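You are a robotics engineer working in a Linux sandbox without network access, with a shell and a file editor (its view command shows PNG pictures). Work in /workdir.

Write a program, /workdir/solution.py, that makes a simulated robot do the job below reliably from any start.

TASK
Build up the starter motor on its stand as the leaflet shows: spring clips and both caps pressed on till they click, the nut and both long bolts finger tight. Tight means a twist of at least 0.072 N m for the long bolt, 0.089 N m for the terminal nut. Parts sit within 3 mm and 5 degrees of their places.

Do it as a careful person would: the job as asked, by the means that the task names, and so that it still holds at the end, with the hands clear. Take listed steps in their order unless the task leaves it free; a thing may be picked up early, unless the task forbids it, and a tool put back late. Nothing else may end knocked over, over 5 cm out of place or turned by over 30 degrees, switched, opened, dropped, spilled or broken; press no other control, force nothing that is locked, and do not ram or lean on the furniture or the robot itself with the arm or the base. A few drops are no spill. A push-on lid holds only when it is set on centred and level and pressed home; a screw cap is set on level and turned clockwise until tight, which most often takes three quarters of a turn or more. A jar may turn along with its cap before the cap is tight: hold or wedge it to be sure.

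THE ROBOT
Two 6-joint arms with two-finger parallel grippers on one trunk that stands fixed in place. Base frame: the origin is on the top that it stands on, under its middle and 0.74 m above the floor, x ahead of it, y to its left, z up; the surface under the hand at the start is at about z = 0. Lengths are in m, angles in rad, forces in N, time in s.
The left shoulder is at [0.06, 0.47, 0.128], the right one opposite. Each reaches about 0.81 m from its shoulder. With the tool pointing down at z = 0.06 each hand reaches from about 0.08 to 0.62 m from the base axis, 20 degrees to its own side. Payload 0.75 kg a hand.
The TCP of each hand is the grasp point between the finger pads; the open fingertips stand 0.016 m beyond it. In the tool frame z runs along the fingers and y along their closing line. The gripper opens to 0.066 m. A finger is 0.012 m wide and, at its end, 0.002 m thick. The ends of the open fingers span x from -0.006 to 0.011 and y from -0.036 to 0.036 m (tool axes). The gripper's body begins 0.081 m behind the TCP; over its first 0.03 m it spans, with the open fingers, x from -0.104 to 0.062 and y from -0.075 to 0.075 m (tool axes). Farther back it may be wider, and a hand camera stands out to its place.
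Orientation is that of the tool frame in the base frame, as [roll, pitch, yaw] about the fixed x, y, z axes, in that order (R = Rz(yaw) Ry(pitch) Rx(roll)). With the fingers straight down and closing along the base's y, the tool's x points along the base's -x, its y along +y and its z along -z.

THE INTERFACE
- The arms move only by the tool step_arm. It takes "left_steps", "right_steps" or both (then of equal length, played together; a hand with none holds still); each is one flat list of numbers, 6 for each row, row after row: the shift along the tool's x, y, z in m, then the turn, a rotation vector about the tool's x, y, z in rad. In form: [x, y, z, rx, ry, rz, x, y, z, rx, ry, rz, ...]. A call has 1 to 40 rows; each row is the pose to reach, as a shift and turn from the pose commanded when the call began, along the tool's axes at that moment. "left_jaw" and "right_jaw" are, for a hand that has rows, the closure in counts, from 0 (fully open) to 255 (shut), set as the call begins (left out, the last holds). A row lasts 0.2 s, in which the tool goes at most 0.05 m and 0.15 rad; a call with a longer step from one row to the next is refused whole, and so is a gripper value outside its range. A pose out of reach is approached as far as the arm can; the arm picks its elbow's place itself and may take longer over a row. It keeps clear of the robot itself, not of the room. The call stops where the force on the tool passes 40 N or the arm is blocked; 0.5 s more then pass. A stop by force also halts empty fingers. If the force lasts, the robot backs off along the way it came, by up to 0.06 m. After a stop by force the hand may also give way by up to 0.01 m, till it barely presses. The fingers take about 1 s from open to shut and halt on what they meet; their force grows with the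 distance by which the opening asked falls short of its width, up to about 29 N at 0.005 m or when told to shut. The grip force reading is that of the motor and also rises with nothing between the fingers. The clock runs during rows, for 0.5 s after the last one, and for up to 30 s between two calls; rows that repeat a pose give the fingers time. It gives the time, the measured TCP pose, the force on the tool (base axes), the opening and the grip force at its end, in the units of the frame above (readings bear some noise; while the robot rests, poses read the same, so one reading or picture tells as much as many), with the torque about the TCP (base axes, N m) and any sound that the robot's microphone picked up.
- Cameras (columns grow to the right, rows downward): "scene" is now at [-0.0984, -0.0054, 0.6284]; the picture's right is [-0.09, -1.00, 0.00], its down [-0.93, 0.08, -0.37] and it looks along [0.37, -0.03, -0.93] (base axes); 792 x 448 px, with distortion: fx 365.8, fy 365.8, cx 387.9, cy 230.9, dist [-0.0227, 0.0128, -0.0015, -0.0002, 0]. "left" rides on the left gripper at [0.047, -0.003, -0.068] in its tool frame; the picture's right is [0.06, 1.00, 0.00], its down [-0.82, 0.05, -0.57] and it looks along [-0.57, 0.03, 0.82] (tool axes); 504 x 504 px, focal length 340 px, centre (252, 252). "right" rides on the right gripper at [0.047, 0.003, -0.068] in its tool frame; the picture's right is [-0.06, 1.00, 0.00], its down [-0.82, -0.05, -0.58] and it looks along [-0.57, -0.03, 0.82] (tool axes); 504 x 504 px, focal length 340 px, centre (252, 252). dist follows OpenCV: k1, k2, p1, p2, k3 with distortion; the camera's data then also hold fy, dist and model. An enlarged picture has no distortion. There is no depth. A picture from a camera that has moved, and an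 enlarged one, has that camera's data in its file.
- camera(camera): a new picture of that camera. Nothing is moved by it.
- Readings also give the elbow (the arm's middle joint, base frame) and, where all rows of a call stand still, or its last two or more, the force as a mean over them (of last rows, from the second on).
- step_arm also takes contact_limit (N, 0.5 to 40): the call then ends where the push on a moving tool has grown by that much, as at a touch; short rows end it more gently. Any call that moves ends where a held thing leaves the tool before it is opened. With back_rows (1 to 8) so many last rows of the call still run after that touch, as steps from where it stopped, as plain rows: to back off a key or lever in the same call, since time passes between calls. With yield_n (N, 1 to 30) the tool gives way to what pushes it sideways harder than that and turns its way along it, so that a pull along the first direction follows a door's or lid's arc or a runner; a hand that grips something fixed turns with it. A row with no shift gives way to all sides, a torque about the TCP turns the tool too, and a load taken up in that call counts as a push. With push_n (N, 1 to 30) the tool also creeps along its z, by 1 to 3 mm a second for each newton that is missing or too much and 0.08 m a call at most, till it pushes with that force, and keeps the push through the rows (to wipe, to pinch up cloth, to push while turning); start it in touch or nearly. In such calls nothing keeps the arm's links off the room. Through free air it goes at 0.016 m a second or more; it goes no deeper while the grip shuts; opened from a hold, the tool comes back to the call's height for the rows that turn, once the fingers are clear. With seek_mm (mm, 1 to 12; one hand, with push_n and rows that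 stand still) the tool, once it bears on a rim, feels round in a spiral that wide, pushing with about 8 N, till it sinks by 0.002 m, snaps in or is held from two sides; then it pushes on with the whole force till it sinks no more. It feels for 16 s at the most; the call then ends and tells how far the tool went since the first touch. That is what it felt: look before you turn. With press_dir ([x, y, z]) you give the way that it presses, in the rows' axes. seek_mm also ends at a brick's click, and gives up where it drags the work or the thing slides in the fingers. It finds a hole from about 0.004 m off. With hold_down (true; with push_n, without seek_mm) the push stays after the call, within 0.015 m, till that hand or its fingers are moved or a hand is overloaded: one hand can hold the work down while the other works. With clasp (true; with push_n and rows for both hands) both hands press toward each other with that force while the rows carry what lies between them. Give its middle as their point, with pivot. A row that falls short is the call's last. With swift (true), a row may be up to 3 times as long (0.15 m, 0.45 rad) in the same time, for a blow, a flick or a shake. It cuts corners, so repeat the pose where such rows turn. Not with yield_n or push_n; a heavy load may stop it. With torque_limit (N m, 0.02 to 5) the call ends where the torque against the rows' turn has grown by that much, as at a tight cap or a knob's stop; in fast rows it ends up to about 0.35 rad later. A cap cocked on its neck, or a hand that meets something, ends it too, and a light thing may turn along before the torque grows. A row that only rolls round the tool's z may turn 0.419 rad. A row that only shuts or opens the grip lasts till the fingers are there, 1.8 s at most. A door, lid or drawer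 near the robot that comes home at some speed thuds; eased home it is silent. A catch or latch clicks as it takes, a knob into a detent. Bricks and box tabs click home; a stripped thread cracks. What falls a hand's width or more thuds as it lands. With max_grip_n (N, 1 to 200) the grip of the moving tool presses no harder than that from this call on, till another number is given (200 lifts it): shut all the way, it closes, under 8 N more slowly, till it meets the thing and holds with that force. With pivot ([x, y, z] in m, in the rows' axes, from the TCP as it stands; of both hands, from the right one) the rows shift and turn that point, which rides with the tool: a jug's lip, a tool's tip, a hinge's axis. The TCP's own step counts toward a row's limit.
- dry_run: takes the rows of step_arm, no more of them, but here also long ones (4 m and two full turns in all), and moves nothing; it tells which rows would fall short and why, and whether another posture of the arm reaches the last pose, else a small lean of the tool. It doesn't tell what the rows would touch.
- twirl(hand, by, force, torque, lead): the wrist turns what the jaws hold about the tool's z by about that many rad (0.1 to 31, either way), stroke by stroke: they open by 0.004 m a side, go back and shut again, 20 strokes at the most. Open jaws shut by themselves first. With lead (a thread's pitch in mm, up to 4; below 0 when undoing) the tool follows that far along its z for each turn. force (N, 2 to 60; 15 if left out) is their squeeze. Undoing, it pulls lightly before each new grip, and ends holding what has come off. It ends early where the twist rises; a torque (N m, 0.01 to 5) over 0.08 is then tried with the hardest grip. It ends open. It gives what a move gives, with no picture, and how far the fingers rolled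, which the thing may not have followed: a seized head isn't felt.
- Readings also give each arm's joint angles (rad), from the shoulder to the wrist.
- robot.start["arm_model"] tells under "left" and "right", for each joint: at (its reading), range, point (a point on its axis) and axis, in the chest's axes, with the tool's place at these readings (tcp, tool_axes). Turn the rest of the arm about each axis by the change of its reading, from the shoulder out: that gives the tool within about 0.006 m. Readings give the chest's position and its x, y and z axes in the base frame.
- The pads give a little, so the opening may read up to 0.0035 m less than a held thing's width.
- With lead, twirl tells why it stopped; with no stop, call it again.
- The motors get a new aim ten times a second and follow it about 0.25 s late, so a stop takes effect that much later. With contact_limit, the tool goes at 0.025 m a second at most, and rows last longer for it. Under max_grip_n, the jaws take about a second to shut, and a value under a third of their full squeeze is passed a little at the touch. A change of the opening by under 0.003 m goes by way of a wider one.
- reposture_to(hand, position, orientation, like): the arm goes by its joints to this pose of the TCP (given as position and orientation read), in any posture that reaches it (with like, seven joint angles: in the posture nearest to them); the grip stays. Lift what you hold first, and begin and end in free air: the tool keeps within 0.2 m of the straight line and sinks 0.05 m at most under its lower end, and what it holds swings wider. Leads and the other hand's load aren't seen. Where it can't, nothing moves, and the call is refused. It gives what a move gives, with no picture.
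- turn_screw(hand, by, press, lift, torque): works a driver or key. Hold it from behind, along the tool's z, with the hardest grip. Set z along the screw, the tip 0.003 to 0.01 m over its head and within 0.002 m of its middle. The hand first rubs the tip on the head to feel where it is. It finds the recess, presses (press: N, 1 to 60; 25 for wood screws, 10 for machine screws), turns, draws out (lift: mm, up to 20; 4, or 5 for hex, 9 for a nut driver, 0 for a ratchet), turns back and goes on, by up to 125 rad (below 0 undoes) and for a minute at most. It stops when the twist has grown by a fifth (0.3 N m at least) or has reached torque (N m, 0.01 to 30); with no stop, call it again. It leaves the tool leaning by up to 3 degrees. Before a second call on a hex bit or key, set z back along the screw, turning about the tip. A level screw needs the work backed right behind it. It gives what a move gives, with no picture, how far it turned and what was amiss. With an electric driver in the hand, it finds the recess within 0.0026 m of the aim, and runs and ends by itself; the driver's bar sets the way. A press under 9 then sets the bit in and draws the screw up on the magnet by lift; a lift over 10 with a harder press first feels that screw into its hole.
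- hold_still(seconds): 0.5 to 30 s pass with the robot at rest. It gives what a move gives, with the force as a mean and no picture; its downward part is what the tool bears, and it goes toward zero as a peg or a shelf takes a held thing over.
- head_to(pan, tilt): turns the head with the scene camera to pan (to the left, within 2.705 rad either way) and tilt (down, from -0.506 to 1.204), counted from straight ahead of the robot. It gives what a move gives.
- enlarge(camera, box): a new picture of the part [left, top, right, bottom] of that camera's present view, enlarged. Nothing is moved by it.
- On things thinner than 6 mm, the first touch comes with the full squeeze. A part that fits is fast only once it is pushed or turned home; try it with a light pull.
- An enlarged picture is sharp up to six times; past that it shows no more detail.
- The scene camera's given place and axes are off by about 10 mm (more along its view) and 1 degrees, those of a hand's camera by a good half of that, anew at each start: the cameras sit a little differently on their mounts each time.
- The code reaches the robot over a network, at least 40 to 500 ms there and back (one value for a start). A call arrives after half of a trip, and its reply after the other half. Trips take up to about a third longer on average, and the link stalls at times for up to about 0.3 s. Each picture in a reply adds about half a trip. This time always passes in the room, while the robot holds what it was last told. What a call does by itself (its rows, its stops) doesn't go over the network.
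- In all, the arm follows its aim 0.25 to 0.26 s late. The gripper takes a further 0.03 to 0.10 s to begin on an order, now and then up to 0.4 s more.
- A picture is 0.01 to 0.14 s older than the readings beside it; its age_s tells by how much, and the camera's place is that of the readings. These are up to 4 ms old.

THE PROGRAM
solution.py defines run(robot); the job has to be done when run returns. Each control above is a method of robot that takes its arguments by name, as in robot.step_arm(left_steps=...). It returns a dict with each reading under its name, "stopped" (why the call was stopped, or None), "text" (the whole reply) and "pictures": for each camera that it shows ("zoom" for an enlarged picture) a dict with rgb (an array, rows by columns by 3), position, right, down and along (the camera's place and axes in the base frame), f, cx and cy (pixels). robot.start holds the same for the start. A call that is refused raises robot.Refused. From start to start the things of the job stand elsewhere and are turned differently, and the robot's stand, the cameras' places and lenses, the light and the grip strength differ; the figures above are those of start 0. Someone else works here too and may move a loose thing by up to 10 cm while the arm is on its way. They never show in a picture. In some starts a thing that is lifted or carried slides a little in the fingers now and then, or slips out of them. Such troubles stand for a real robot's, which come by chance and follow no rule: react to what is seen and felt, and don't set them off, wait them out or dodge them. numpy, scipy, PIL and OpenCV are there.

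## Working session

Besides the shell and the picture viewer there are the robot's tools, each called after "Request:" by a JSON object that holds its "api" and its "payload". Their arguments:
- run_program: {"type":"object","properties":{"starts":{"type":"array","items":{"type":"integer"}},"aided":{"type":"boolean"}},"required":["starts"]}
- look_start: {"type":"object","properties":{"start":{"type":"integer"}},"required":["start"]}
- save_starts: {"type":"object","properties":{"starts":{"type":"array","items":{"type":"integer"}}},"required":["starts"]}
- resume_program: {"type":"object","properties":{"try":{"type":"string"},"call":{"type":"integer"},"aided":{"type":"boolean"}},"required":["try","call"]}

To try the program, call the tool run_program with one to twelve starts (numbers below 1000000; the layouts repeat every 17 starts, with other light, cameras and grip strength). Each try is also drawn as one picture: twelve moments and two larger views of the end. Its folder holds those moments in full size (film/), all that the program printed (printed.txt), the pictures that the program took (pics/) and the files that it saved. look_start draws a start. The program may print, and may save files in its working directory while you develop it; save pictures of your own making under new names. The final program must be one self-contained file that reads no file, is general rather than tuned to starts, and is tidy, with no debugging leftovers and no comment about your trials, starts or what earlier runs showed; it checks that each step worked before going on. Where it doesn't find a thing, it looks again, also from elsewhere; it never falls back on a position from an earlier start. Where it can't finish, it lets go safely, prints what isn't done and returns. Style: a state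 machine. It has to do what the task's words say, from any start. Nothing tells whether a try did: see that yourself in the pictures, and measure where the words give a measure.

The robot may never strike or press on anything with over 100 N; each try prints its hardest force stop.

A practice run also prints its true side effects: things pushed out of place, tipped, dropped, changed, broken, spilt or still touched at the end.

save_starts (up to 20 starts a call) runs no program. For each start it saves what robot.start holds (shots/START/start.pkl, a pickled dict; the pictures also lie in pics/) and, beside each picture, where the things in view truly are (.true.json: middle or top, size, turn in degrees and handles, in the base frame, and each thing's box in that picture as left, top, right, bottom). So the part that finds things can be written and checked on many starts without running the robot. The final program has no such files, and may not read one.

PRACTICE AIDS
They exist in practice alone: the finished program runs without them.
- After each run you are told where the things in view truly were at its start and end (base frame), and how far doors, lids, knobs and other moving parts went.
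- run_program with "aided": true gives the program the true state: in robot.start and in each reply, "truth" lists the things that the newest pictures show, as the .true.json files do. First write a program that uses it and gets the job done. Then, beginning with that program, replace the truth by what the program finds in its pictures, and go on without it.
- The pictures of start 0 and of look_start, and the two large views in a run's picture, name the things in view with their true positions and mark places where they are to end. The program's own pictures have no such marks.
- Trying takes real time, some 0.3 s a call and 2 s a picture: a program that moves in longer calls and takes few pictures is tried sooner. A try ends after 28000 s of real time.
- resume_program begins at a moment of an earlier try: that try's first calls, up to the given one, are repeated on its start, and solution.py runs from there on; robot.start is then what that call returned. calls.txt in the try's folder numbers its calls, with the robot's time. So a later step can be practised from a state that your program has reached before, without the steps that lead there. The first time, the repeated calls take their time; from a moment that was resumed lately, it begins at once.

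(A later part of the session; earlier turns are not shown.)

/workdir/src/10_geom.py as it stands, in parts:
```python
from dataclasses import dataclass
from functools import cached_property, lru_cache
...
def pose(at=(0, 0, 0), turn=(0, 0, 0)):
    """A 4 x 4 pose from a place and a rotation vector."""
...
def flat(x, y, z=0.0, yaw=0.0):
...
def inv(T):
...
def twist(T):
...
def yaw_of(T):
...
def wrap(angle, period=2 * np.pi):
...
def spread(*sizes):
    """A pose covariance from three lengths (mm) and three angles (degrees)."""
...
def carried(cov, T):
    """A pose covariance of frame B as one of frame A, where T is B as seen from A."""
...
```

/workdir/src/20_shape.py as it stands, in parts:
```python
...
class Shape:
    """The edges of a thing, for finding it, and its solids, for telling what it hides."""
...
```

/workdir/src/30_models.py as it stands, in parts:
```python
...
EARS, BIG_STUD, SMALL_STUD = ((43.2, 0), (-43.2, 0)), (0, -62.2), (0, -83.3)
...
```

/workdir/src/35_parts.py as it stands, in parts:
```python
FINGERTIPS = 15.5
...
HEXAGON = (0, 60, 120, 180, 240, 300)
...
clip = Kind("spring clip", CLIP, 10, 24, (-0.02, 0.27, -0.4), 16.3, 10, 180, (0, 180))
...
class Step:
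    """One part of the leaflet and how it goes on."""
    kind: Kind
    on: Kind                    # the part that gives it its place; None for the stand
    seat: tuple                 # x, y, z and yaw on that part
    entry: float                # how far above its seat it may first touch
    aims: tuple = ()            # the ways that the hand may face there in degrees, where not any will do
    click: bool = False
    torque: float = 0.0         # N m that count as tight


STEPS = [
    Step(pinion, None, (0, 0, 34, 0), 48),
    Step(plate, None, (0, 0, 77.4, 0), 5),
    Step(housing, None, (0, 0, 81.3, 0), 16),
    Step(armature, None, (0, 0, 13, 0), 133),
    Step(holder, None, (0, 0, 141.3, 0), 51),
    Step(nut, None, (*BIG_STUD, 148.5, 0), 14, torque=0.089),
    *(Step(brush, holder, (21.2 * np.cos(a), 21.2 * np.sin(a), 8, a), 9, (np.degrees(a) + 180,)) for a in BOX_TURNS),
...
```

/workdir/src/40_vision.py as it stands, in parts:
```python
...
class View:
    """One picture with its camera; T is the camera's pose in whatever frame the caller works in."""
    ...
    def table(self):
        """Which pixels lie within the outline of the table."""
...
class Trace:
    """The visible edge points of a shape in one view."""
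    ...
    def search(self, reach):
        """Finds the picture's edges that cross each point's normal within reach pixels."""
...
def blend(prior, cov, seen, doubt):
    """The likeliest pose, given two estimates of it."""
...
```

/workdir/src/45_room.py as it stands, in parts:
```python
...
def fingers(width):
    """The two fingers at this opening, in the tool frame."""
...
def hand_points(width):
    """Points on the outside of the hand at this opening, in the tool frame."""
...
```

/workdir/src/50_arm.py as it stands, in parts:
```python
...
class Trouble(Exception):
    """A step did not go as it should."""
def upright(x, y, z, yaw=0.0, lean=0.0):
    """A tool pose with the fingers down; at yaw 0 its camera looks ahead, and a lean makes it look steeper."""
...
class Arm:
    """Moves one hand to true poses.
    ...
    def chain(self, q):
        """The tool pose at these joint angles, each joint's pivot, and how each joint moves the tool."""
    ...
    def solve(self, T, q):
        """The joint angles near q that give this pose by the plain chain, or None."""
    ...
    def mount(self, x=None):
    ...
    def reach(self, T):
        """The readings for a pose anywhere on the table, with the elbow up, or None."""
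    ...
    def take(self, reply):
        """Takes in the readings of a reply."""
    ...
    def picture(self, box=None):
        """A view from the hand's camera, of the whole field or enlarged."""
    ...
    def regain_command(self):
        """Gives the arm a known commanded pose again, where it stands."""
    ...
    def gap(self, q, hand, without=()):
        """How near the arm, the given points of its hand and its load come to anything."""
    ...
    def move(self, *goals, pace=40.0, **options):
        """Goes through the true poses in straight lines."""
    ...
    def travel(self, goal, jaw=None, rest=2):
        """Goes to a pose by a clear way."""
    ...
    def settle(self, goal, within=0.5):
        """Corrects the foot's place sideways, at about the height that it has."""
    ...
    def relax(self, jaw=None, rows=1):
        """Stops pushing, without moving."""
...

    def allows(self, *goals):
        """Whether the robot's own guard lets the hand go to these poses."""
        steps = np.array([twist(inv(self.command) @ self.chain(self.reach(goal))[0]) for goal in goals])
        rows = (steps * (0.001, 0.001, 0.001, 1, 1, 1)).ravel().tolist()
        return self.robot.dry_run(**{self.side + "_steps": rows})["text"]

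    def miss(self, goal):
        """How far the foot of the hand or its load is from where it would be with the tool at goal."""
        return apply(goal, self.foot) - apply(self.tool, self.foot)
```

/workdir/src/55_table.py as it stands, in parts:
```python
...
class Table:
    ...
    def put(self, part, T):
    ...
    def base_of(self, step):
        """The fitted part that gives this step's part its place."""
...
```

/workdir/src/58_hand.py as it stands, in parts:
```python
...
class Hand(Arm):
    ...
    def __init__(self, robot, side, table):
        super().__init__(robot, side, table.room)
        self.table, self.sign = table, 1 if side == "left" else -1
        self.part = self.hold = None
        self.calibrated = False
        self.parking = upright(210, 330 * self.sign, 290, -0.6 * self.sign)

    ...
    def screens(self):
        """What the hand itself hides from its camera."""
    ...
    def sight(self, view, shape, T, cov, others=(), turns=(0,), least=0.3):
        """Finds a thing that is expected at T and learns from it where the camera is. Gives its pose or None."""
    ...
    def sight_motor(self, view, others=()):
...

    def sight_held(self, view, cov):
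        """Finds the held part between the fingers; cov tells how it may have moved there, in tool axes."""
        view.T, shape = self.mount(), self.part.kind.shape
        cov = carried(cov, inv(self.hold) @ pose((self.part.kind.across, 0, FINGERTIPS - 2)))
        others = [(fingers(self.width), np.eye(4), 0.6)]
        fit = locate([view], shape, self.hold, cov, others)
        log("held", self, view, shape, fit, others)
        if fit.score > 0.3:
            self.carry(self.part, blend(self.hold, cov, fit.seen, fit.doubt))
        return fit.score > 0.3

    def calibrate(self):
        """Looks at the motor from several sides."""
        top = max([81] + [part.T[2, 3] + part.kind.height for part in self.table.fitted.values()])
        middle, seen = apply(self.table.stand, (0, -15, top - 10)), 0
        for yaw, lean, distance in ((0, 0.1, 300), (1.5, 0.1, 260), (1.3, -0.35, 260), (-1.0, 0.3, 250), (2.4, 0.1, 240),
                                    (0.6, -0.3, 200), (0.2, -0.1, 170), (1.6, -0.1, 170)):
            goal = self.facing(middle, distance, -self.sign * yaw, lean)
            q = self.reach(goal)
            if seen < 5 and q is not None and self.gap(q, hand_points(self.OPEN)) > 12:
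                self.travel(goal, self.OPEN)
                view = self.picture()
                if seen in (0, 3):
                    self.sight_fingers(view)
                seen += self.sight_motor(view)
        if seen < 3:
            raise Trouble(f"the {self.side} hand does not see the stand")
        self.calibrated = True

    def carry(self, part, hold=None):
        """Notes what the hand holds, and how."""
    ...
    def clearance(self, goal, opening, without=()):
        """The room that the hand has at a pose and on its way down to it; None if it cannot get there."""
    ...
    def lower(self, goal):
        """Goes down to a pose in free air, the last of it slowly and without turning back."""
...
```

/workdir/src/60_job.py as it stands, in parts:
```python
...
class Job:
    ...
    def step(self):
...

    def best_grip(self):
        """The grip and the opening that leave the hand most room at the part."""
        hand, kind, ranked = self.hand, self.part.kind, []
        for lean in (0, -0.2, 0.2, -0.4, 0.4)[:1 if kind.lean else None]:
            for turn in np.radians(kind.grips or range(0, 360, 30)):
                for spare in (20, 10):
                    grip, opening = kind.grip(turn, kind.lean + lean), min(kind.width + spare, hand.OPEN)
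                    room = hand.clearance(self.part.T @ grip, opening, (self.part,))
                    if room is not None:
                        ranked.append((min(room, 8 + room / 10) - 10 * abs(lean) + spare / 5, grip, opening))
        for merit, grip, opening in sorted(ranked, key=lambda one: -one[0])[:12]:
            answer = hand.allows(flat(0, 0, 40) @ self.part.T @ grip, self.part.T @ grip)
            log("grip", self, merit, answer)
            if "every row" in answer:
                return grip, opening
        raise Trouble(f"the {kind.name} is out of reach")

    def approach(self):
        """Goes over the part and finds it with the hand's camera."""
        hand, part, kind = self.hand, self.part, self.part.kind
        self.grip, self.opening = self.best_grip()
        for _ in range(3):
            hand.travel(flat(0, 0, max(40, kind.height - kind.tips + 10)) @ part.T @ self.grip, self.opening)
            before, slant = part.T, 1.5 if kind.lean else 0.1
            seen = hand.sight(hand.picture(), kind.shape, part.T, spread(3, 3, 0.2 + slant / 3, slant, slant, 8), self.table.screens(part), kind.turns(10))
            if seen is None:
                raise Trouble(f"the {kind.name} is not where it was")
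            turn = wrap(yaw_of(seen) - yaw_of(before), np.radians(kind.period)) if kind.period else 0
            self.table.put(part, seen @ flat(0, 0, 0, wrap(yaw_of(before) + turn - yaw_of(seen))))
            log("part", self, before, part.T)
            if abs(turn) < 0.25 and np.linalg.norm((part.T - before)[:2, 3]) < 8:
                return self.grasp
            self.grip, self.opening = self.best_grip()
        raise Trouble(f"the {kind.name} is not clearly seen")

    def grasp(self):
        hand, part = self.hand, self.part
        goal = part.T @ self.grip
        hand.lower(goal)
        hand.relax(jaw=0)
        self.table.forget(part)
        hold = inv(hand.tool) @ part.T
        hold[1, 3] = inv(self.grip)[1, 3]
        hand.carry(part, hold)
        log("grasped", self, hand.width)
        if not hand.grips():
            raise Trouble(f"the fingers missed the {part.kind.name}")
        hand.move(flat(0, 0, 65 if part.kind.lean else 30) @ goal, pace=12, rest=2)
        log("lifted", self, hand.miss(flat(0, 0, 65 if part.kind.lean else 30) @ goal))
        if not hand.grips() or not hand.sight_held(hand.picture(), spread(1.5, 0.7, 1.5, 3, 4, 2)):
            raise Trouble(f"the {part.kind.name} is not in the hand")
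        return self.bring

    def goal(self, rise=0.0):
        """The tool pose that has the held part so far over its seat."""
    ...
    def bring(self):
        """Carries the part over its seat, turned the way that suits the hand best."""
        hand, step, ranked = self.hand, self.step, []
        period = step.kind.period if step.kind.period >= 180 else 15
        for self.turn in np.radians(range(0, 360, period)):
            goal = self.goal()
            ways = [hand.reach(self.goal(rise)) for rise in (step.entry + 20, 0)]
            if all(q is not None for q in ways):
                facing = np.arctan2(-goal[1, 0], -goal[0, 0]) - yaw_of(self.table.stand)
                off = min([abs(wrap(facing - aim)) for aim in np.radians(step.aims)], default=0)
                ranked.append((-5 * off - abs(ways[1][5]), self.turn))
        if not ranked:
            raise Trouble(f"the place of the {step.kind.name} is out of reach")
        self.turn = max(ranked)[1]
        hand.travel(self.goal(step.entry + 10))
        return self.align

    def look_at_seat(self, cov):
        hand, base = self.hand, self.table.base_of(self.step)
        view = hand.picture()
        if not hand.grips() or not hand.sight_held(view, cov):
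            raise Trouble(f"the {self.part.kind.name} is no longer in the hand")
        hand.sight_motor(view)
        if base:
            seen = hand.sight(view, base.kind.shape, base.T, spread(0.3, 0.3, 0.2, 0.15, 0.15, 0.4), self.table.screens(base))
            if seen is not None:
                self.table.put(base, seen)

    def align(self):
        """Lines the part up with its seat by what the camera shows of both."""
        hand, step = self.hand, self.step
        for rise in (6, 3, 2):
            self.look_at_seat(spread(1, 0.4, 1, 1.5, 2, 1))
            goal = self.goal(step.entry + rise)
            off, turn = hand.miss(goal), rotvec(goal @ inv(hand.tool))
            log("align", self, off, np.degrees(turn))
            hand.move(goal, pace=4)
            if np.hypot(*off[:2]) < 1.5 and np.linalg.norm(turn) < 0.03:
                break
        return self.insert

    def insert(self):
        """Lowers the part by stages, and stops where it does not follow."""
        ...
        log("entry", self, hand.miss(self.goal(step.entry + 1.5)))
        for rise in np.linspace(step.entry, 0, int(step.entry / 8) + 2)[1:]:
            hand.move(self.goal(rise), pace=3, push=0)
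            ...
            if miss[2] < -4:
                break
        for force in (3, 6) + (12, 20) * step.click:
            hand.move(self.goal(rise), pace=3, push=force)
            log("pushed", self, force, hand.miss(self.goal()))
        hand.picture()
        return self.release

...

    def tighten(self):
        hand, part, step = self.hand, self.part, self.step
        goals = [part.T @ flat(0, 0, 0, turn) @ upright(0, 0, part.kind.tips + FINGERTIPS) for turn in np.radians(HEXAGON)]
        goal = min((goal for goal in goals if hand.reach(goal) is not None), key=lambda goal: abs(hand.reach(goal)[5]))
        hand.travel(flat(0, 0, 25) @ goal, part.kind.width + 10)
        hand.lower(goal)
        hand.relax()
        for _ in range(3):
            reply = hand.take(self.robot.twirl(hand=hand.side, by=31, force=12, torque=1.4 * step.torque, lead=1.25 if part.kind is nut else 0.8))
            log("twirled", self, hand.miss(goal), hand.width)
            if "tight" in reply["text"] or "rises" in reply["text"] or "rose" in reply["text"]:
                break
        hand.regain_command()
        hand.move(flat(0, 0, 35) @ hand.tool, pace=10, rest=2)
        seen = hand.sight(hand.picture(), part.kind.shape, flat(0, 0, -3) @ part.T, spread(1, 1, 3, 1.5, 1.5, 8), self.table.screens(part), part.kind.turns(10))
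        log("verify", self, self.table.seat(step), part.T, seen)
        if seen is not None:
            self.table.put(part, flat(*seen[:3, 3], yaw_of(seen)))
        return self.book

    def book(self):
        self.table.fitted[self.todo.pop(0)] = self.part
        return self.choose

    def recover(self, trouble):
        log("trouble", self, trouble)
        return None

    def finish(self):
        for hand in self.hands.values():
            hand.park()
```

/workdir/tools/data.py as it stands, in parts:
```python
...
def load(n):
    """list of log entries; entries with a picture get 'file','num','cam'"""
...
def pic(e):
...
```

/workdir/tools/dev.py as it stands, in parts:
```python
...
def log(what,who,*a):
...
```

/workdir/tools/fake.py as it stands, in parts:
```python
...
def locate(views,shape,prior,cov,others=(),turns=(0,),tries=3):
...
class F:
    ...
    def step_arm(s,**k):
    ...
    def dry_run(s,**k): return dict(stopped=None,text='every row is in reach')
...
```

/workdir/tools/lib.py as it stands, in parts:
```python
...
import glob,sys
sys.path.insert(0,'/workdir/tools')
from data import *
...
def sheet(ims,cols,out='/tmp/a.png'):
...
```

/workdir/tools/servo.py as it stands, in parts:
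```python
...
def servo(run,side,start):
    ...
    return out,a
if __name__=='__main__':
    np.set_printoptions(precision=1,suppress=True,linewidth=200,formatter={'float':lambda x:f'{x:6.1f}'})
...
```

```bash
cd /workdir && ls runs/015_start1 && tail -n 62 runs/015_start1/note.txt | cut -c1-170; cat > tools/show.py <<'E'
"""show.py run calls... [--sc 2] [--crop 400] [--only NAME] [--raw]: pictures with the fits drawn in"""
import sys; sys.path.insert(0,'/workdir/tools')
from lib import *
def opt(a,name,default,f=float):
    if name in a: i=a.index(name); v=f(a[i+1]); del a[i:i+2]; return v
    return default
def shape_of(f):
    if f['shape'] is not None: s=Shape(); s.__dict__.update(f['shape']); return s
    return globals()[f['name']]
def others_of(f): return [(globals()[o] if isinstance(o,str) else fingers(o),U,g) for o,U,g in f['others']]
def fits(d): return pickle.load(open(d+'/fits.pkl','rb'))
def rd(r): return glob.glob(f'/workdir/runs/{r}*')[0]
if __name__=='__main__':
    a=sys.argv[1:]; sc=opt(a,'--sc',1.0); crop=opt(a,'--crop',None,int); only=opt(a,'--only',None,str); cols=opt(a,'--cols',3,int); raw='--raw' in a; a=[x for x in a if x!='--raw']
    ims=[]
    for x in a:
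        if '_' in x: d=rd(x); L={e['n']:e for e in load(d)}; F=fits(d); continue
        n=int(x); v=View(pic(L[n])); ff=[f for f in F if f['n']==n and (only is None or f['name']==only)]
        im=cv2.resize(v.rgb[:,:,::-1],None,fx=sc,fy=sc,interpolation=cv2.INTER_CUBIC).copy(); c=None
        for k,f in enumerate(ff):
            v.T=f['cam']; t=Trace(v,shape_of(f),f['fit']['T'],others_of(f))
            if c is None and len(t.pixels): c=t.pixels.mean(0)*sc
            for p in t.pixels*(not raw):
                q=np.round((p+0.5)*sc-0.5).astype(int); im[q[1]:q[1]+1+(sc>1.9),q[0]:q[0]+1+(sc>1.9)]=[(0,255,255),(255,0,255),(255,255,0),(0,255,0)][k%4]
        if crop:
            c=np.array([252,270])*sc if c is None else c; x0,y0=np.clip(c-crop/2,0,np.array(im.shape[1::-1])-crop).astype(int); im=im[y0:y0+crop,x0:x0+crop].copy()
        cv2.putText(im,str(n),(3,14),0,0.45,(255,255,255),1); ims.append(im)
    sheet(ims,min(cols,len(ims)))
E
```

```text
calls.txt
ck.pkl
film
film.png
fits.pkl
log.pkl
note.txt
pics
printed.txt
servo.pkl
solution.py
216   stage 7.0 [ 0.  -0.2 -4. ]
217   stage 0.0 [-0.2 -1.5 -3.7]
218   pushed 3 [-0.2 -1.6 -3.7]
219   pushed 6 [-0.2 -1.5 -3.7]
220 [307s] RELEASE 
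223 [311s] VERIFY 
224     sight motor 0.58 658 [-0.3  0.1  0.7  0.1 -0.   0. ] ± [0.1 0.2 0.3 0.1 0.1]
224     sight NUT 0.55 193 [-0.  -0.4 -1.4  1.  -0.3  1.5] ± [0.4 0.2 1.2 0.6 0.7]
224   verify felt [ 0.2  1.5  3.7  0.7 -0.3  0.5] seen [0.6 1.3 2.5 1.3 0.5 2. ] TRUE h holder [ -1.5 -18. ] z[141, 157] yaw -90.0 tilt 0
224 [311s] TIGHTEN 
228   lowered [ 0.   0.3 -1.5]
230   said: fingers rolled: 2.827 | strokes: 5
230   twirled [-0.9  0.7  4.3] 66.2
231 STOPPED twirl the force on the tool changed by as much as was asked; the commanded pose is now the measured one
231   said: stopped: the force on the tool changed by as much as was asked; the commanded pose is now the measured one | fingers rolled: 0.0 | strokes: 0
231   twirled [  0.2   3.7 -37.6] 65.4
232 STOPPED twirl the jaws are shut, and hold nothing
232   said: fingers rolled: 0.0 | strokes: 0 | stopped: the jaws are shut, and hold nothing
232   twirled [ -0.2   3.3 -38.7] 0.0
235     sight NUT 0.62 193 [ 0.8  1.2  2.2 -0.   0.1  5.8] ± [0.2 0.5 1.5 0.8 0.7]
235   verify felt [ 0.6  1.3  2.5  0.   0.  77. ] seen [ -0.6   1.3   1.7  -0.2  -0.1 132.7] TRUE h holder [ -1.5 -18. ] z[141, 157] yaw -90.0 tilt 0
235 [443s] BOOK 
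235 [443s] CHOOSE brush
235 [443s] APPROACH 
236   grip 13.5 right hand would fall short: row 1, 2 (row 1: joint 6 at its end (1 is at the shoulder); short by 0.303 m and 2.112 rad; another posture of the arm reache
237   grip 11.5 right hand would fall short: row 1, 2 (row 1: joint 6 at its end (1 is at the shoulder); short by 0.303 m and 2.112 rad; another posture of the arm reache
238   grip 11.5 right hand would fall short: row 1, 2 (row 1: joint 6 at its end (1 is at the shoulder); short by 0.303 m and 2.112 rad; another posture of the arm reache
239   grip 11.4 right hand would fall short: row 1, 2 (row 1: joint 6 at its end (1 is at the shoulder); short by 0.303 m and 2.112 rad; another posture of the arm reache
240   grip 11.4 every row is in reach
242     sight BRUSH 0.64 148 [ 1.2 -0.4  0.1 -0.   0.2 -0.7] ± [0.6 0.1 1.1 0.6 0.7]
242   part [ 1.2 -0.4  0.   0.   0.  -0.7] [ -21.9 -305.5    0. ] 132 TRUE er brush [ -21.5 -307. ] z[0, 16] yaw -46.0 tilt 0
242 [448s] GRASP 
245   lowered [-0.3  0.1  0.1]
246   grasped 6.9
247   lifted [1.2 1.  0.6]
248     held BRUSH 0.85 60 [-1.2  0.1 -0.5  0.5 -2.5 -0.5] ± [0.6 0.1 0.7 0.9 0.6]
248 [456s] BRING 
249 [461s] ALIGN 
250     held BRUSH 0.59 62 [ 0.9  0.1  0.2  0.7 -2.1 -0.3] ± [0.9 0.1 0.8 1.  0.8]
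250     sight motor 0.42 354 [-0.1 -0.1 -0.7 -0.1 -0.   0.1] ± [0.4 0.4 0.2 0.1 0.1]
250     sight HOLDER 0.64 197 [ 0.1  0.1 -0.2  0.  -0.1  0. ] ± [0.1 0.1 0.3 0.2 0.2]
250   align [ 0.2  2.5 -8.8] [ 1.2 -0.9  0.6]
252     held BRUSH 0.41 122 [ 2.   2.3 -1.6  0.   0.3 -2.9] ± [3.1 0.1 2.7 0.6 2.4]
252     sight motor 0.43 344 [ 0.3 -0.3 -0.2 -0.1 -0.1  0. ] ± [0.5 0.4 0.2 0.2 0.2]
252     sight HOLDER 0.65 198 [ 0.  -0.  -0.   0.1 -0.1  0. ] ± [0.1 0.1 0.2 0.2 0.2]
252   align [1.3 2.5 3.5] [0.4 0.2 2.5]
254     held BRUSH 0.5 63 [-2.  -2.1  1.5 -1.7 -0.1  0.2] ± [0.9 0.1 0.8 1.  0.8]
254     sight motor 0.41 335 [ 0.2 -0.1  0.  -0.  -0.1  0.1] ± [0.5 0.5 0.2 0.2 0.2]
254     sight HOLDER 0.65 187 [ 0.   0.  -0.   0.  -0.   0.1] ± [0.1 0.1 0.2 0.2 0.2]
254   align [-0.2 -2.2 -0.5] [-1.  -1.1  0.1]
255 [467s] INSERT 
260   entry [-0.5 -0.7  1.9]
261   stage 4.5 [-1.3 -0.2 -2.1]
262   stage 0.0 [-0.3 -0.5 -2.2]
263   pushed 3 [-0.5 -0.2 -0.2]
264   pushed 6 [-0.   0.4 -0.1]
265 [478s] RELEASE 
268 [482s] VERIFY 
269     sight motor 0.43 342 [ 0.7 -0.5 -0.3 -0.  -0.  -0.1] ± [0.6 0.5 0.3 0.2 0.2]
269     sight BRUSH 0.0 0 [0. 0. 0. 0. 0. 0.] ± 
269   verify felt [-0.2 -0.1  0.1  0.3  0.2  0.2] seen None TRUE er brush [13.5 14. ] z[149, 165] yaw 48.0 tilt 0
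269   trouble the brush is not to be seen in its place
```

```bash
cd /workdir && python tools/show.py 015_start1 242 248 252 269 213 224 --sc 2 --crop 480 --raw
```

```text
Traceback (most recent call last):
  File "/workdir/tools/show.py", line 18, in <module>
    n=int(x); v=View(pic(L[n])); ff=[f for f in F if f['n']==n and (only is None or f['name']==only)]
                     ~~~^^^^^^
  File "/workdir/tools/data.py", line 15, in pic
    p=dict(list(e['reply']['pictures'].values())[0]); p['rgb']=cv2.imread(e['file'])[:,:,::-1].copy(); return p
           ~~~~~~~~~~~~~~~~~~~~~~~~~~~~~~~~~~~~~^^^
IndexError: list index out of range
```

View /tmp/a.png

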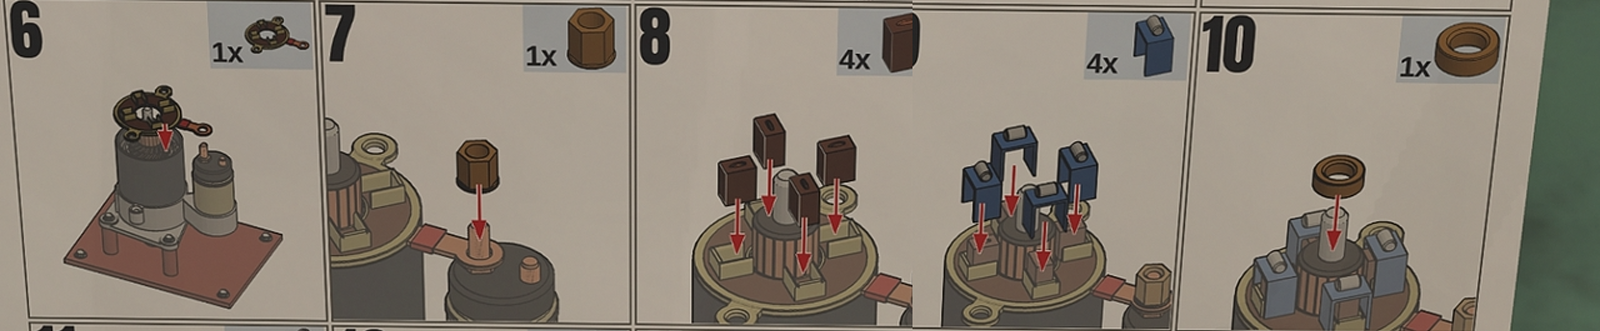

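```bash
cd /workdir && grep -n "held NUT" runs/015_start1/note.txt | cut -c1-120; python tools/show.py 015_start1 242 248 252 269 211 224 --sc 2 --crop 480 --raw
```

```text
211:203     held NUT 0.51 103 [ 0.9  0.2 -0.4  0.5 -0.8 -1.2] ± [0.5 0.2 0.7 0.7 0.6]
214:205     held NUT 0.48 102 [ 1.7 -0.4 -1.2 -0.9 -3.8  1. ] ± [0.4 0.2 0.8 0.8 0.7]
217:207     held NUT 0.55 103 [ 0.3 -0.1 -0.5 -0.4 -0.5  0.4] ± [0.4 0.2 0.8 0.7 0.6]
220:209     held NUT 0.58 103 [ 0.2  0.  -0.2  0.1 -0.3  0.4] ± [0.4 0.2 0.8 0.7 0.6]Traceback (most recent call last):
  File "/workdir/tools/show.py", line 18, in <module>
    n=int(x); v=View(pic(L[n])); ff=[f for f in F if f['n']==n and (only is None or f['name']==only)]
                     ~~~^^^^^^
  File "/workdir/tools/data.py", line 15, in pic
    p=dict(list(e['reply']['pictures'].values())[0]); p['rgb']=cv2.imread(e['file'])[:,:,::-1].copy(); return p
           ~~~~~~~~~~~~~~~~~~~~~~~~~~~~~~~~~~~~~^^^
IndexError: list index out of range
```

```bash
cd /workdir && python tools/show.py 015_start1 242 248 252 269 209 224 --sc 2 --crop 480 --raw
```

```text
(no output)
```

View /tmp/a.png

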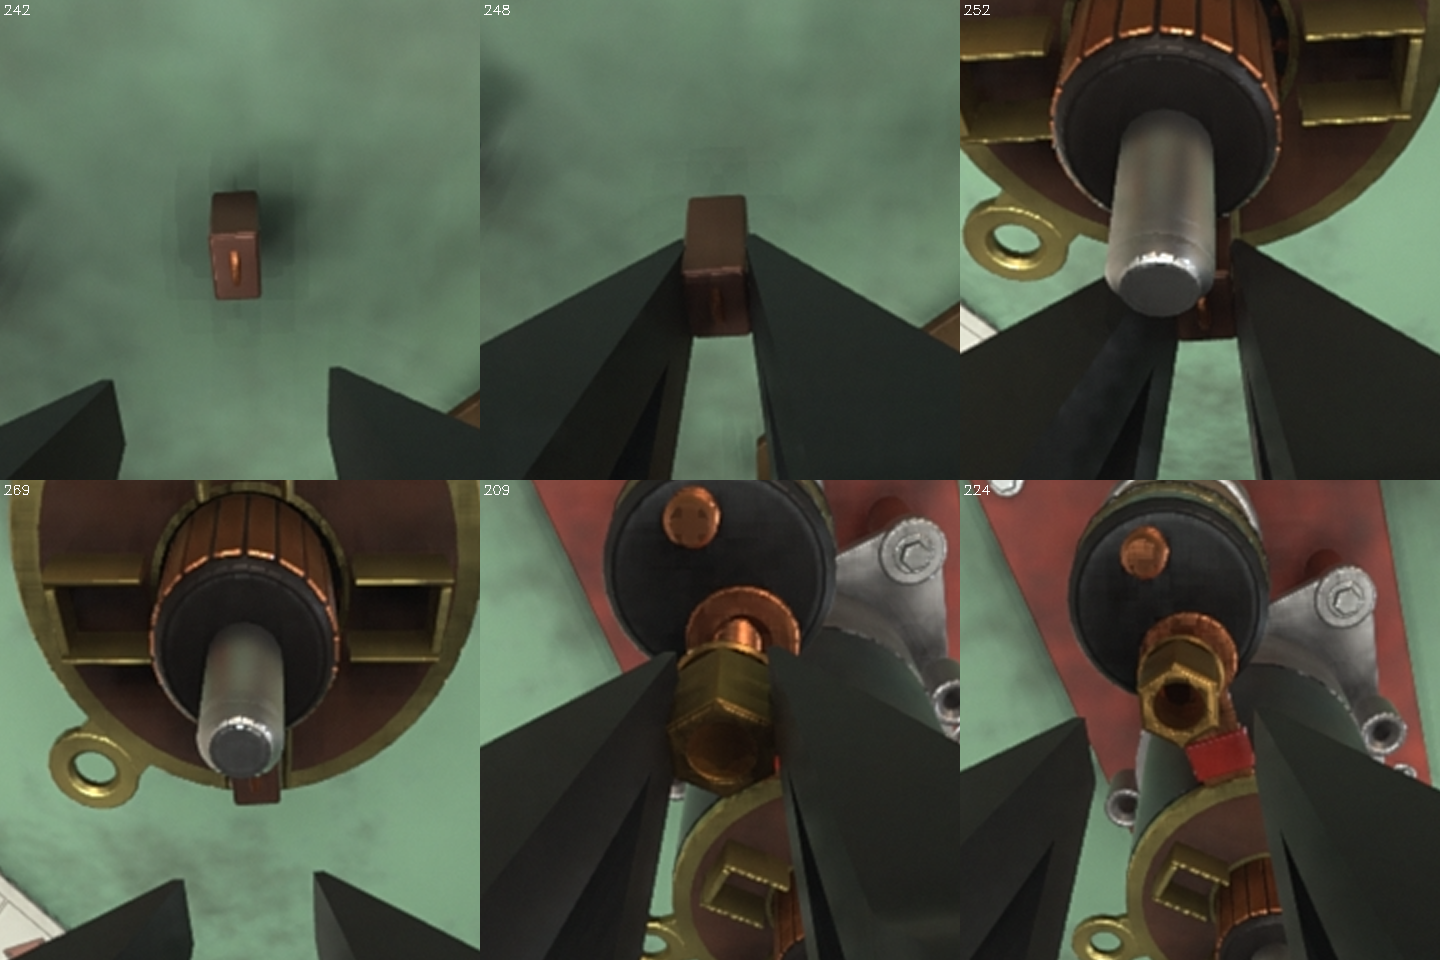

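```bash
cd /workdir && cat > tools/ck.py <<'E'
"""load a checkpoint offline"""
import sys,os; sys.path.insert(0,'/workdir/tools')
from lib import *
import io,zlib
def job_at(run,n):
    d=glob.glob(f'/workdir/runs/{run}*')[0]; st,k,b=pickle.load(open(d+'/ck.pkl','rb'))[n]
    class Un(pickle.Unpickler):
        def persistent_load(s,p): return None if p[0]=='robot' else STEPS[p[1]] if p[0]=='step' else globals()[p[1]]
    return Un(io.BytesIO(zlib.decompress(b))).load()
E
python - <<'E'
exec(open('/workdir/tools/ck.py').read())
j=job_at('015_start1',248); h=j.hand; print(h.limits, h.side)
for j.turn in (0,np.pi):
    g=j.goal(); print(np.degrees(np.arctan2(-g[1,0],-g[0,0])),j.step.aims,h.reach(g),h.reach(j.goal(29)))
print(np.degrees(yaw_of(j.table.base_of(j.step).T)), np.degrees(yaw_of(j.table.stand)))
E
```

```text
[[-3.0543  3.0543]
 [-1.8151  1.2217]
 [ 0.0349  3.1067]
 [-3.0543  3.0543]
 [-1.8326  2.1991]
 [-3.0543  3.0543]] right
-136.17040773267146 (np.float64(225.0),) [ 1.246   0.88    0.3692  0.1307  2.1274 -2.6663] None
43.829592267328536 (np.float64(225.0),) [ 1.3321  0.3731  1.2578 -0.1072  1.3078  0.5332] [ 1.3321  0.3717  1.1633 -0.1046  1.403   0.5213]
-1.6103506964259042 -1.4822345439498394
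```

```bash
cd /workdir && cat > tools/lagfit.py <<'E'
import sys; sys.path.insert(0,'/workdir/tools')
from lib import *
np.set_printoptions(precision=2,suppress=True,linewidth=200)
S=[]
for r in sys.argv[1:]:
    for d in glob.glob(f'/workdir/runs/{r}*'):
        for s in pickle.load(open(d+'/servo.pkl','rb')):
            s['run']=d[-8:]; S.append(s)
S=[s for s in S if not s['push'] and s['rest'] and s['qc'] is not None]
print(len(S))
parts=['drive pinion','centre plate','field housing','armature','brush holder']
K=Arm.STIFFNESS
for j in range(6):
    R=[s for s in S if s['moved'][j] and abs(s['path'][-1][j]-s['start'][j])>0.003 and s['push'] is None]
    y=np.array([(s['qc'][j]-s['q'][j])*1e3 for s in R]); h=np.array([s['heading'][j] for s in R]); L=np.array([s['load'][min(2,max(0,[0,0,1,1,2,2][j]))] for s in R])
    W=np.array([[s['rise'][j]/K[j]*(s['part']==p) for p in parts] for s in R])
    fast=np.array([np.abs(np.diff(np.r_[s['start'][j],s['path'][:,j]]))[-2:].max()>0.02 for s in R])*1.0
    A=np.c_[np.ones(len(y)),L,h,h*np.abs(L),h*fast]
    if j in(1,2): A=np.c_[A,W,h*np.abs(W[:,2:4].sum(1))]
    w=np.ones(len(y))
    for _ in range(10):
        c=np.linalg.lstsq(A*w[:,None],y*w,rcond=None)[0]; r=y-A@c; sd=1.48*np.median(np.abs(r)); w=1/np.sqrt(1+(r/2/sd)**2)
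    e=np.array([(s['path'][-1][j]-s['q'][j])*1e3 for s in R])
    print(j+1,len(y),'coef',c,'res %.2f'%sd,'now %.2f'%(1.48*np.median(np.abs(e))), 'p95 %.1f %.1f'%(np.percentile(np.abs(r),95),np.percentile(np.abs(e),95)))
    for run in sorted({s['run'] for s in R}):
        for side in('left','right'):
            m=np.array([s['run']==run and s['side']==side for s in R])
            if m.sum()>8: print('    ',run,side[0],np.linalg.lstsq(np.c_[np.ones(m.sum()),h[m]],r[m],rcond=None)[0],end='')
    print()
E
python tools/lagfit.py 015
```

```text
413
1 115 coef [-0.54  0.45  1.02  1.71 -0.34] res 2.28 now 2.48 p95 6.1 6.3
     5_start0 l [ 0.94 -1.13]     5_start0 r [-0.8   0.02]     5_start1 l [-0.41 -0.33]     5_start1 r [ 2.01 -0.2 ]     5_start2 l [0.52 0.86]     5_start2 r [-1.4   0.23]
2 177 coef [  1.7  -24.91   7.75  10.79  -0.24  -0.26  -2.41   7.42  11.9   -0.58   1.94] res 3.59 now 4.84 p95 7.4 12.4
     5_start0 l [ 0.16 -0.75]     5_start0 r [ 1.06 -0.82]     5_start1 l [-0.51  1.93]     5_start1 r [0.31 0.6 ]     5_start2 l [ 0.96 -0.01]     5_start2 r [ 0.76 -2.24]
3 249 coef [ 4.06 -9.94 -6.57 14.59 -1.31  2.42  5.75  5.09  1.89  5.78  0.5 ] res 4.50 now 5.07 p95 10.3 11.4
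     5_start0 l [-1.44  0.73]     5_start0 r [ 0.   -0.31]     5_start1 l [ 0.34 -0.33]     5_start1 r [1.08 1.15]     5_start2 l [-0.86  1.25]     5_start2 r [ 1.28 -1.77]     5_start3 l [ 2.52 -3.01]
4 155 coef [-0.56  1.47  5.45 -3.61 -0.19] res 2.84 now 3.83 p95 6.1 7.5
     5_start0 l [0.6  0.02]     5_start0 r [-0.27  0.81]     5_start1 l [1.54 0.31]     5_start1 r [-1.24  0.92]     5_start2 l [ 0.16 -0.69]     5_start2 r [-0.65 -1.03]
5 260 coef [-0.08 -7.65  4.49 -3.81 -0.59] res 4.25 now 4.26 p95 8.7 8.8
     5_start0 l [1.82 1.16]     5_start0 r [-1.3  -0.42]     5_start1 l [-0.37  0.02]     5_start1 r [-1.35 -0.02]     5_start2 l [1.48 0.82]     5_start2 r [-1.29 -0.98]     5_start3 l [-1.43 -3.24]
6 170 coef [ 0.27 -4.03  3.85 -5.76 -0.63] res 4.26 now 4.24 p95 8.3 8.4
     5_start0 l [-0.74  0.87]     5_start0 r [-0.47 -0.51]     5_start1 l [-0.89 -1.06]     5_start1 r [1.36 0.95]     5_start2 l [ 1.17 -0.51]     5_start2 r [-0.88 -0.4 ]
```

```bash
cd /workdir
python - <<'E'
import re
def sub(f,a,b):
    s=open(f).read(); assert a in s,(f,a); open(f,'w').write(s.replace(a,b,1))
A='/workdir/src/50_arm.py'; H='/workdir/src/58_hand.py'; J='/workdir/src/60_job.py'; P='/workdir/src/35_parts.py'
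s=open(A).read()
i=s.index('    def allows('); k=s.index('    def miss(')
s=s[:i]+'''    def roll(self, angle, pace, **options):
        """Turns the wrist alone, so many rad a row; tells whether it went all the way."""
        turns = np.linspace(0, angle, int(abs(angle) / pace) + 2)[1:]
        rows = np.c_[np.zeros((len(turns), 5)), turns].ravel().tolist()
        reply = self.robot.step_arm(**{self.side + "_steps": rows}, **options)
        self.command = self.command @ flat(0, 0, 0, angle)
        self.take(reply)
        if "out of reach" in reply["text"]:
            self.regain_command()
        return not reply["stopped"]

    def objections(self, path):
        """Which of these joint angles the robot's own guard would not let the arm reach."""
        lead_in = [self.q + (path[0] - self.q) * t for t in (0.25, 0.5, 0.75)]
        steps = np.array([twist(inv(self.command) @ self.chain(q)[0]) for q in lead_in + list(path)])
        rows = (steps * (0.001, 0.001, 0.001, 1, 1, 1)).ravel().tolist()
        answer = self.robot.dry_run(**{self.side + "_steps": rows})["text"]
        short = re.search(r"fall short: row ([\\d, ]+)", answer)
        log("guard", self, answer)
        return [int(row) - 4 for row in re.findall(r"\\d+", short[1]) if int(row) >= 4] if short else []

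'''+s[k:]
open(A,'w').write(s)
sub('/workdir/src/10_geom.py','from dataclasses','import re\nfrom dataclasses')

s=open(H).read()
i=s.index('    def sight_held('); k=s.index('    def calibrate(')
s=s[:i]+'''    def sight_held(self, view):
        """Finds the held part between the fingers, where it was gripped or has slid to."""
        view.T, shape = self.mount(), self.part.kind.shape
        pinch = inv(self.gripped) @ pose((self.part.kind.across, 0, FINGERTIPS - 2))
        firm, slid = carried(spread(1, 0.7, 1, 0.7, 1, 0.8), pinch), carried(spread(2.5, 0.8, 2.5, 2.5, 6, 2), pinch)
        others = [(fingers(self.width), np.eye(4), 0.6)]
        fits = [locate([view], shape, self.hold, cov, others) for cov in (firm, slid)]
        fit = fits[fits[1].score > fits[0].score + 0.04]
        log("held", self, view, shape, fit, others)
        if fit.score < 0.3:
            return False
        shift = twist(inv(self.gripped) @ fit.seen)
        odd = shift @ np.linalg.solve(firm + fit.doubt, shift)
        self.carry(self.part, blend(self.gripped, firm if odd < 25 else slid, fit.seen, fit.doubt))
        log("hold", self, odd, inv(self.gripped) @ self.hold)
        return True

'''+s[k:]
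s=s.replace("self.part = self.hold = None","self.part = self.hold = self.gripped = None")
open(H,'w').write(s)

s=open(P).read()
s=s.replace('''    torque: float = 0.0         # N m that count as tight
''','''    torque: float = 0.0         # N m that count as tight
    proud: float = 0.0          # how far above its seat it rests before it is pressed or screwed home
''').replace("Step(nut, None, (*BIG_STUD, 148.5, 0), 14, torque=0.089)","Step(nut, None, (*BIG_STUD, 148.2, 0), 14, torque=0.089, proud=4)")
s=s.replace("(0, 0, 77.4, 0)","(0, 0, 77.6, 0)").replace("(0, 0, 81.3, 0)","(0, 0, 81.6, 0)").replace("(0, 0, 13, 0)","(0, 0, 12.2, 0)").replace("(0, 0, 141.3, 0)","(0, 0, 140.8, 0)")
open(P,'w').write(s)

s=open(J).read()
i=s.index('    def best_grip('); k=s.index('    def approach(')
s=s[:i]+'''    def best_turn(self, hold):
        """How well, and turned which way, the hand can set the part on its seat if it holds it so."""
        step, seat, ranked = self.step, self.table.seat(self.step), []
        for turn in np.radians(range(0, 360, step.kind.period if step.kind.period >= 180 else 30)):
            goal = seat @ flat(0, 0, 0, turn) @ inv(hold)
            facing = np.arctan2(-goal[1, 0], -goal[0, 0]) - yaw_of(self.table.stand)
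            off = min([abs(wrap(facing - aim)) for aim in np.radians(step.aims)], default=0)
            q = self.hand.reach(flat(0, 0, step.entry + 15) @ goal) if off < 0.6 else None
            if q is not None and q[2] > 0.4:
                ranked.append((-5 * off - abs(q[5]) - abs(q[3]), turn))
        return max(ranked, default=None)

    def best_grip(self):
        """The grip and the opening that leave the hand most room at the part and serve at its seat."""
        hand, kind, ranked = self.hand, self.part.kind, []
        for lean in (0, -0.2, 0.2, -0.4, 0.4)[:1 if kind.lean else None]:
            for turn in np.radians(kind.grips or range(0, 360, 30)):
                for spare in (20, 10):
                    grip, opening = kind.grip(turn, kind.lean + lean), min(kind.width + spare, hand.OPEN)
                    room = hand.clearance(self.part.T @ grip, opening, (self.part,))
                    if room is not None:
                        ranked.append((min(room, 8 + room / 10) - 10 * abs(lean) + spare / 5, grip, opening))
        for merit, grip, opening in sorted(ranked, key=lambda one: -one[0])[:30]:
            log("grip", self, merit)
            if self.best_turn(inv(grip)) and not hand.objections([hand.reach(flat(0, 0, rise) @ self.part.T @ grip) for rise in (35, 0)]):
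                return grip, opening
        raise Trouble(f"the {kind.name} is out of reach")

'''+s[k:]
s=s.replace('''        hand.carry(part, hold)
        log("grasped"''','''        hand.gripped = hold
        hand.carry(part, hold)
        log("grasped"''').replace("hand.sight_held(hand.picture(), spread(1.5, 0.7, 1.5, 3, 4, 2))","hand.sight_held(hand.picture())")
i=s.index('        hand, step, ranked = self.hand, self.step, []\n        period'); k=s.index('    def look_at_seat(')
s=s[:i]+'''        best = self.best_turn(self.hand.hold)
        if best is None:
            raise Trouble(f"the place of the {self.step.kind.name} is out of reach")
        self.turn = best[1]
        self.hand.travel(self.goal(self.step.entry + 10))
        return self.align

'''+s[k:]
s=s.replace("def look_at_seat(self, cov)","def look_at_seat(self)").replace("hand.sight_held(view, cov)","hand.sight_held(view)").replace("self.look_at_seat(spread(1, 0.4, 1, 1.5, 2, 1))","self.look_at_seat()")
s=s.replace("np.linspace(step.entry, 0, int(step.entry / 8) + 2)","np.linspace(step.entry, step.proud, int((step.entry - step.proud) / 8) + 2)")
s=s.replace('''        for force in (3, 6) + (12, 20) * step.click:
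            hand.move(self.goal(rise), pace=3, push=force)
            log("pushed", self, force, hand.miss(self.goal()))
''','''        hand.heard = ""
        for force in (3, 6) + (10, 14, 19, 25) * step.click:
            hand.move(self.goal(rise), pace=3, push=force)
            log("pushed", self, force, hand.miss(self.goal()), hand.reply[hand.side + "_ft_force"], hand.width, hand.heard)
            if "click" in hand.heard:
                break
''')
s=s.replace('''        if seen is None:
            raise Trouble(f"the {part.kind.name} is not to be seen in its place")
''','''        if seen is None:
            seen = seat
''')
i=s.index('    def tighten('); k=s.index('    def book(')
s=s[:i]+'''    def tighten(self):
        hand, part, step = self.hand, self.part, self.step
        kind = part.kind
        goals = [part.T @ upright(0, 0, kind.tips + FINGERTIPS + 1, turn) for turn in np.radians(HEXAGON)]
        goal = min((goal for goal in goals if hand.reach(goal) is not None), key=lambda goal: hand.reach(goal)[5])
        q = hand.reach(goal)
        turns = np.linspace(-2.95, 2.95, 25)
        log("free", self, [round(hand.gap(np.r_[q[:5], t], hand_points(kind.width + 9), (part,))) for t in turns], hand.objections([np.r_[q[:5], t] for t in turns]))
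        hand.travel(flat(0, 0, 25) @ goal, kind.width + 9)
        hand.lower(goal)
        hand.settle(goal)
        for stroke in range(16):
            hand.relax(jaw=0)
            before, start = hand.tool, hand.q[5]
            log("gripped", self, hand.width, hand.miss(goal), hand.reply[hand.side + "_wrist_torque"])
            if stroke == 0:
                hand.move(hand.tool, push=3)
            free = hand.roll(2.95 - start, 0.2, torque_limit=0.12)
            log("rolled", self, hand.q[5] - start, hand.width, hand.miss(goal), hand.reply[hand.side + "_wrist_torque"], hand.heard)
            if not free:
                for _ in range(4):
                    start = hand.q[5]
                    hand.roll(0.012, 0.012)
                    log("twisted", self, 1000 * (hand.q[5] - start), hand.width, hand.reply[hand.side + "_wrist_torque"], hand.heard)
            hand.relax(jaw=kind.width + 9)
            hand.picture()
            if not free and hand.reply[hand.side + "_wrist_torque"] and abs(hand.q[5] - start) < 0.006:
                break
            hand.roll(-np.floor((hand.q[5] + 2.98) / (np.pi / 3)) * np.pi / 3, 0.41)
        hand.move(flat(0, 0, 30) @ hand.tool, pace=10, rest=2)
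        view = hand.picture()
        hand.sight_motor(view, [(part.kind.shape, part.T, 1.5)])
        seen = hand.sight(view, kind.shape, flat(0, 0, -3) @ part.T, spread(0.3, 0.3, 3, 0.5, 0.5, 8), self.table.screens(part), kind.turns(10))
        log("verify", self, self.table.seat(step), part.T, seen)
        if seen is not None:
            self.table.put(part, flat(*seen[:3, 3], yaw_of(seen)))
        return self.book

'''+s[k:]
open(J,'w').write(s)
E
cat tools/fake.py; python tools/mk.py --stop 7 --resume 015_start1 224; grep -n "^ *22[3-6]" runs/015_start1/calls.txt | cut -c1-150; cat runs/012_start0/printed.txt | head
```

```text
"""kinematic stand-in for dry-running the job offline (reach errors, typos): fake.py START"""
import sys,pickle,json,numpy as np,os,time
sys.path.insert(0,'/workdir'); sys.path.insert(0,'/workdir/tools'); N=int(sys.argv[1]); os.makedirs(f'/tmp/fake{N}',exist_ok=True); os.chdir(f'/tmp/fake{N}')
from data import load,pic
import solution as S
from scipy.spatial.transform import Rotation
real=S.locate
def locate(views,shape,prior,cov,others=(),turns=(0,),tries=3):
    if views[0].rgb.any(): return real(views,shape,prior,cov,others,turns,tries)
    t=S.Trace(views[0],shape,prior,others); return S.Fit(prior,prior,0.7 if len(t.index)>5 else 0,len(t.index),prior,S.spread(.2,.2,.2,.2,.2,.2))
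S.locate=locate
S.HOOK=lambda job: globals().update(JOB=job)
class F:
    Refused=RuntimeError
    def __init__(s):
        s.start=pickle.load(open(f'/workdir/shots/{N}/start.pkl','rb')); s.pics=[pic(e) for e in load(f'/workdir/runs/011_start{N}') if 'file' in e]; s.k=0
        s.A={h:S.Arm(s,h,None) for h in('left','right')}; s.r=dict(s.start); s.cmd={h:a.command for h,a in s.A.items()}; s.r['time_s']=0
    def step_arm(s,**k):
        for h,a in s.A.items():
            if h+'_steps' in k:
                st=np.reshape(k[h+'_steps'],(-1,6)); d=np.diff(np.vstack([np.zeros(6),st]),axis=0)
                assert len(st)<=40 and np.linalg.norm(d[:,:3],axis=1).max()<=.05 and np.linalg.norm(d[:,3:],axis=1).max()<=.15,'row too long'
                for r in st:
                    T=s.cmd[h]@S.pose(r[:3]*1e3,r[3:]); q=a.solve(T,a.q); a.q=a.q if q is None else q
                s.cmd[h]=T; H=JOB.hands[h]; a.q=a.q-H.lag(a.q,H.heading); T=a.chain(a.q)[0]; s.r['time_s']+=0.8+0.2*len(st)
                s.r[h+'_position']=T[:3,3]/1e3; s.r[h+'_orientation']=Rotation.from_matrix(T[:3,:3]).as_euler('xyz'); s.r[h+'_joint angles']=np.insert(a.q,2,0)
                if h+'_jaw' in k: s.r[h+'_width']=max(0.066*(1-k[h+'_jaw']/255),JOB.part.kind.width/1e3 if JOB.part else 0)
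        return dict(s.r,pictures={})
    def camera(s,camera,name=None):
        if camera=='scene': p=s.pics[s.k%3]; s.k+=1
        else:
            p=dict(s.start['pictures'][camera]); a=s.A[camera]; T=a.chain(a.q)[0]@a.lens; p.update(position=T[:3,3]/1e3,right=T[:3,0],down=T[:3,1],along=T[:3,2]); p['rgb']=p['rgb']*0
        s.r['time_s']+=0.5
        return dict(stopped=None,text='',pictures={name or camera:p})
    def enlarge(s,camera,box): return s.camera(camera,'zoom')
    def dry_run(s,**k): return dict(stopped=None,text='every row is in reach')
    def __getattr__(s,n): return lambda **k: dict(s.r,pictures={})
t=time.time(); S.run(F()); print(len(S.LOG),'calls',round(time.time()-t),'s')
/workdir/runs/015_start1 224 tighten 5
223:223 310.8 s step_arm
224:224 310.9 s camera
225:225 312.8 s step_arm
226:226 314.0 s step_arm
```

Request:
{"api": "resume_program", "payload": {"try": "015_start1", "call": 224, "aided": true}}

```text
start 1: the program ran to its end; ended at 472 s after 99 calls; force stops 0; side effects: none; picture: runs/016_start1/film.png
truly, at the start (base frame, m): drive pinion middle [0.257, 0.17, 0.022], turned -73.0 degrees; round centre plate middle [0.367, 0.274, 0.01], turned -84.0 degrees; field housing middle [0.158, 0.142, 0.032], turned -91.0 degrees; small armature middle [0.26, -0.253, 0.093], turned -90.0 degrees; strapped brush holder middle [0.165, 0.311, 0.008], turned -84.0 degrees; thrust collar middle [-0.004, 0.076, 0.004], turned -67.0 degrees; eared end cover middle [0.044, 0.286, 0.023], turned -96.0 degrees; copper brush middle [0.196, -0.233, 0.008], turned -78.0 degrees; copper brush middle [0.085, -0.149, 0.008], turned -93.0 degrees; copper brush middle [0.164, -0.302, 0.008], turned -46.0 degrees;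 copper brush middle [0.116, -0.37, 0.008], turned -108.0 degrees; spring clip middle [0.178, -0.153, 0.012], turned -48.0 degrees; spring clip middle [0.158, -0.198, 0.012], turned -55.0 degrees; spring clip middle [0.124, -0.337, 0.012], turned -106.0 degrees; spring clip middle [0.175, -0.4, 0.012], turned -127.0 degrees; long bolt middle [0.26, -0.31, 0.063], turned -90.0 degrees
truly, at the end (base frame, m): drive pinion middle [0.185, 0.005, 0.056], turned -98.0 degrees; round centre plate middle [0.185, 0.005, 0.088], turned -132.0 degrees; field housing middle [0.184, 0.004, 0.114], turned -109.0 degrees; small armature middle [0.185, 0.004, 0.101], turned -71.0 degrees; strapped brush holder middle [0.184, -0.014, 0.149], turned -90.0 degrees; thrust collar middle [-0.004, 0.076, 0.004], turned -67.0 degrees; eared end cover middle [0.044, 0.286, 0.023], turned -96.0 degrees; copper brush middle [0.196, -0.233, 0.008], turned -78.0 degrees; copper brush middle [0.085, -0.149, 0.008], turned -93.0 degrees; copper brush middle [0.198, 0.019, 0.163], turned 50.0 degrees; copper brush middle [0.116, -0.37, 0.008], turned -108.0 degrees; spring clip middle [0.178, -0.153, 0.012], turned -48.0 degrees; spring clip middle [0.158, -0.198, 0.012], turned -55.0 degrees; spring clip middle [0.124, -0.337, 0.012], turned -106.0 degrees; spring clip middle [0.175, -0.4, 0.012], turned -127.0 degrees; long bolt middle [0.26, -0.31, 0.063], turned -90.0 degrees
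```

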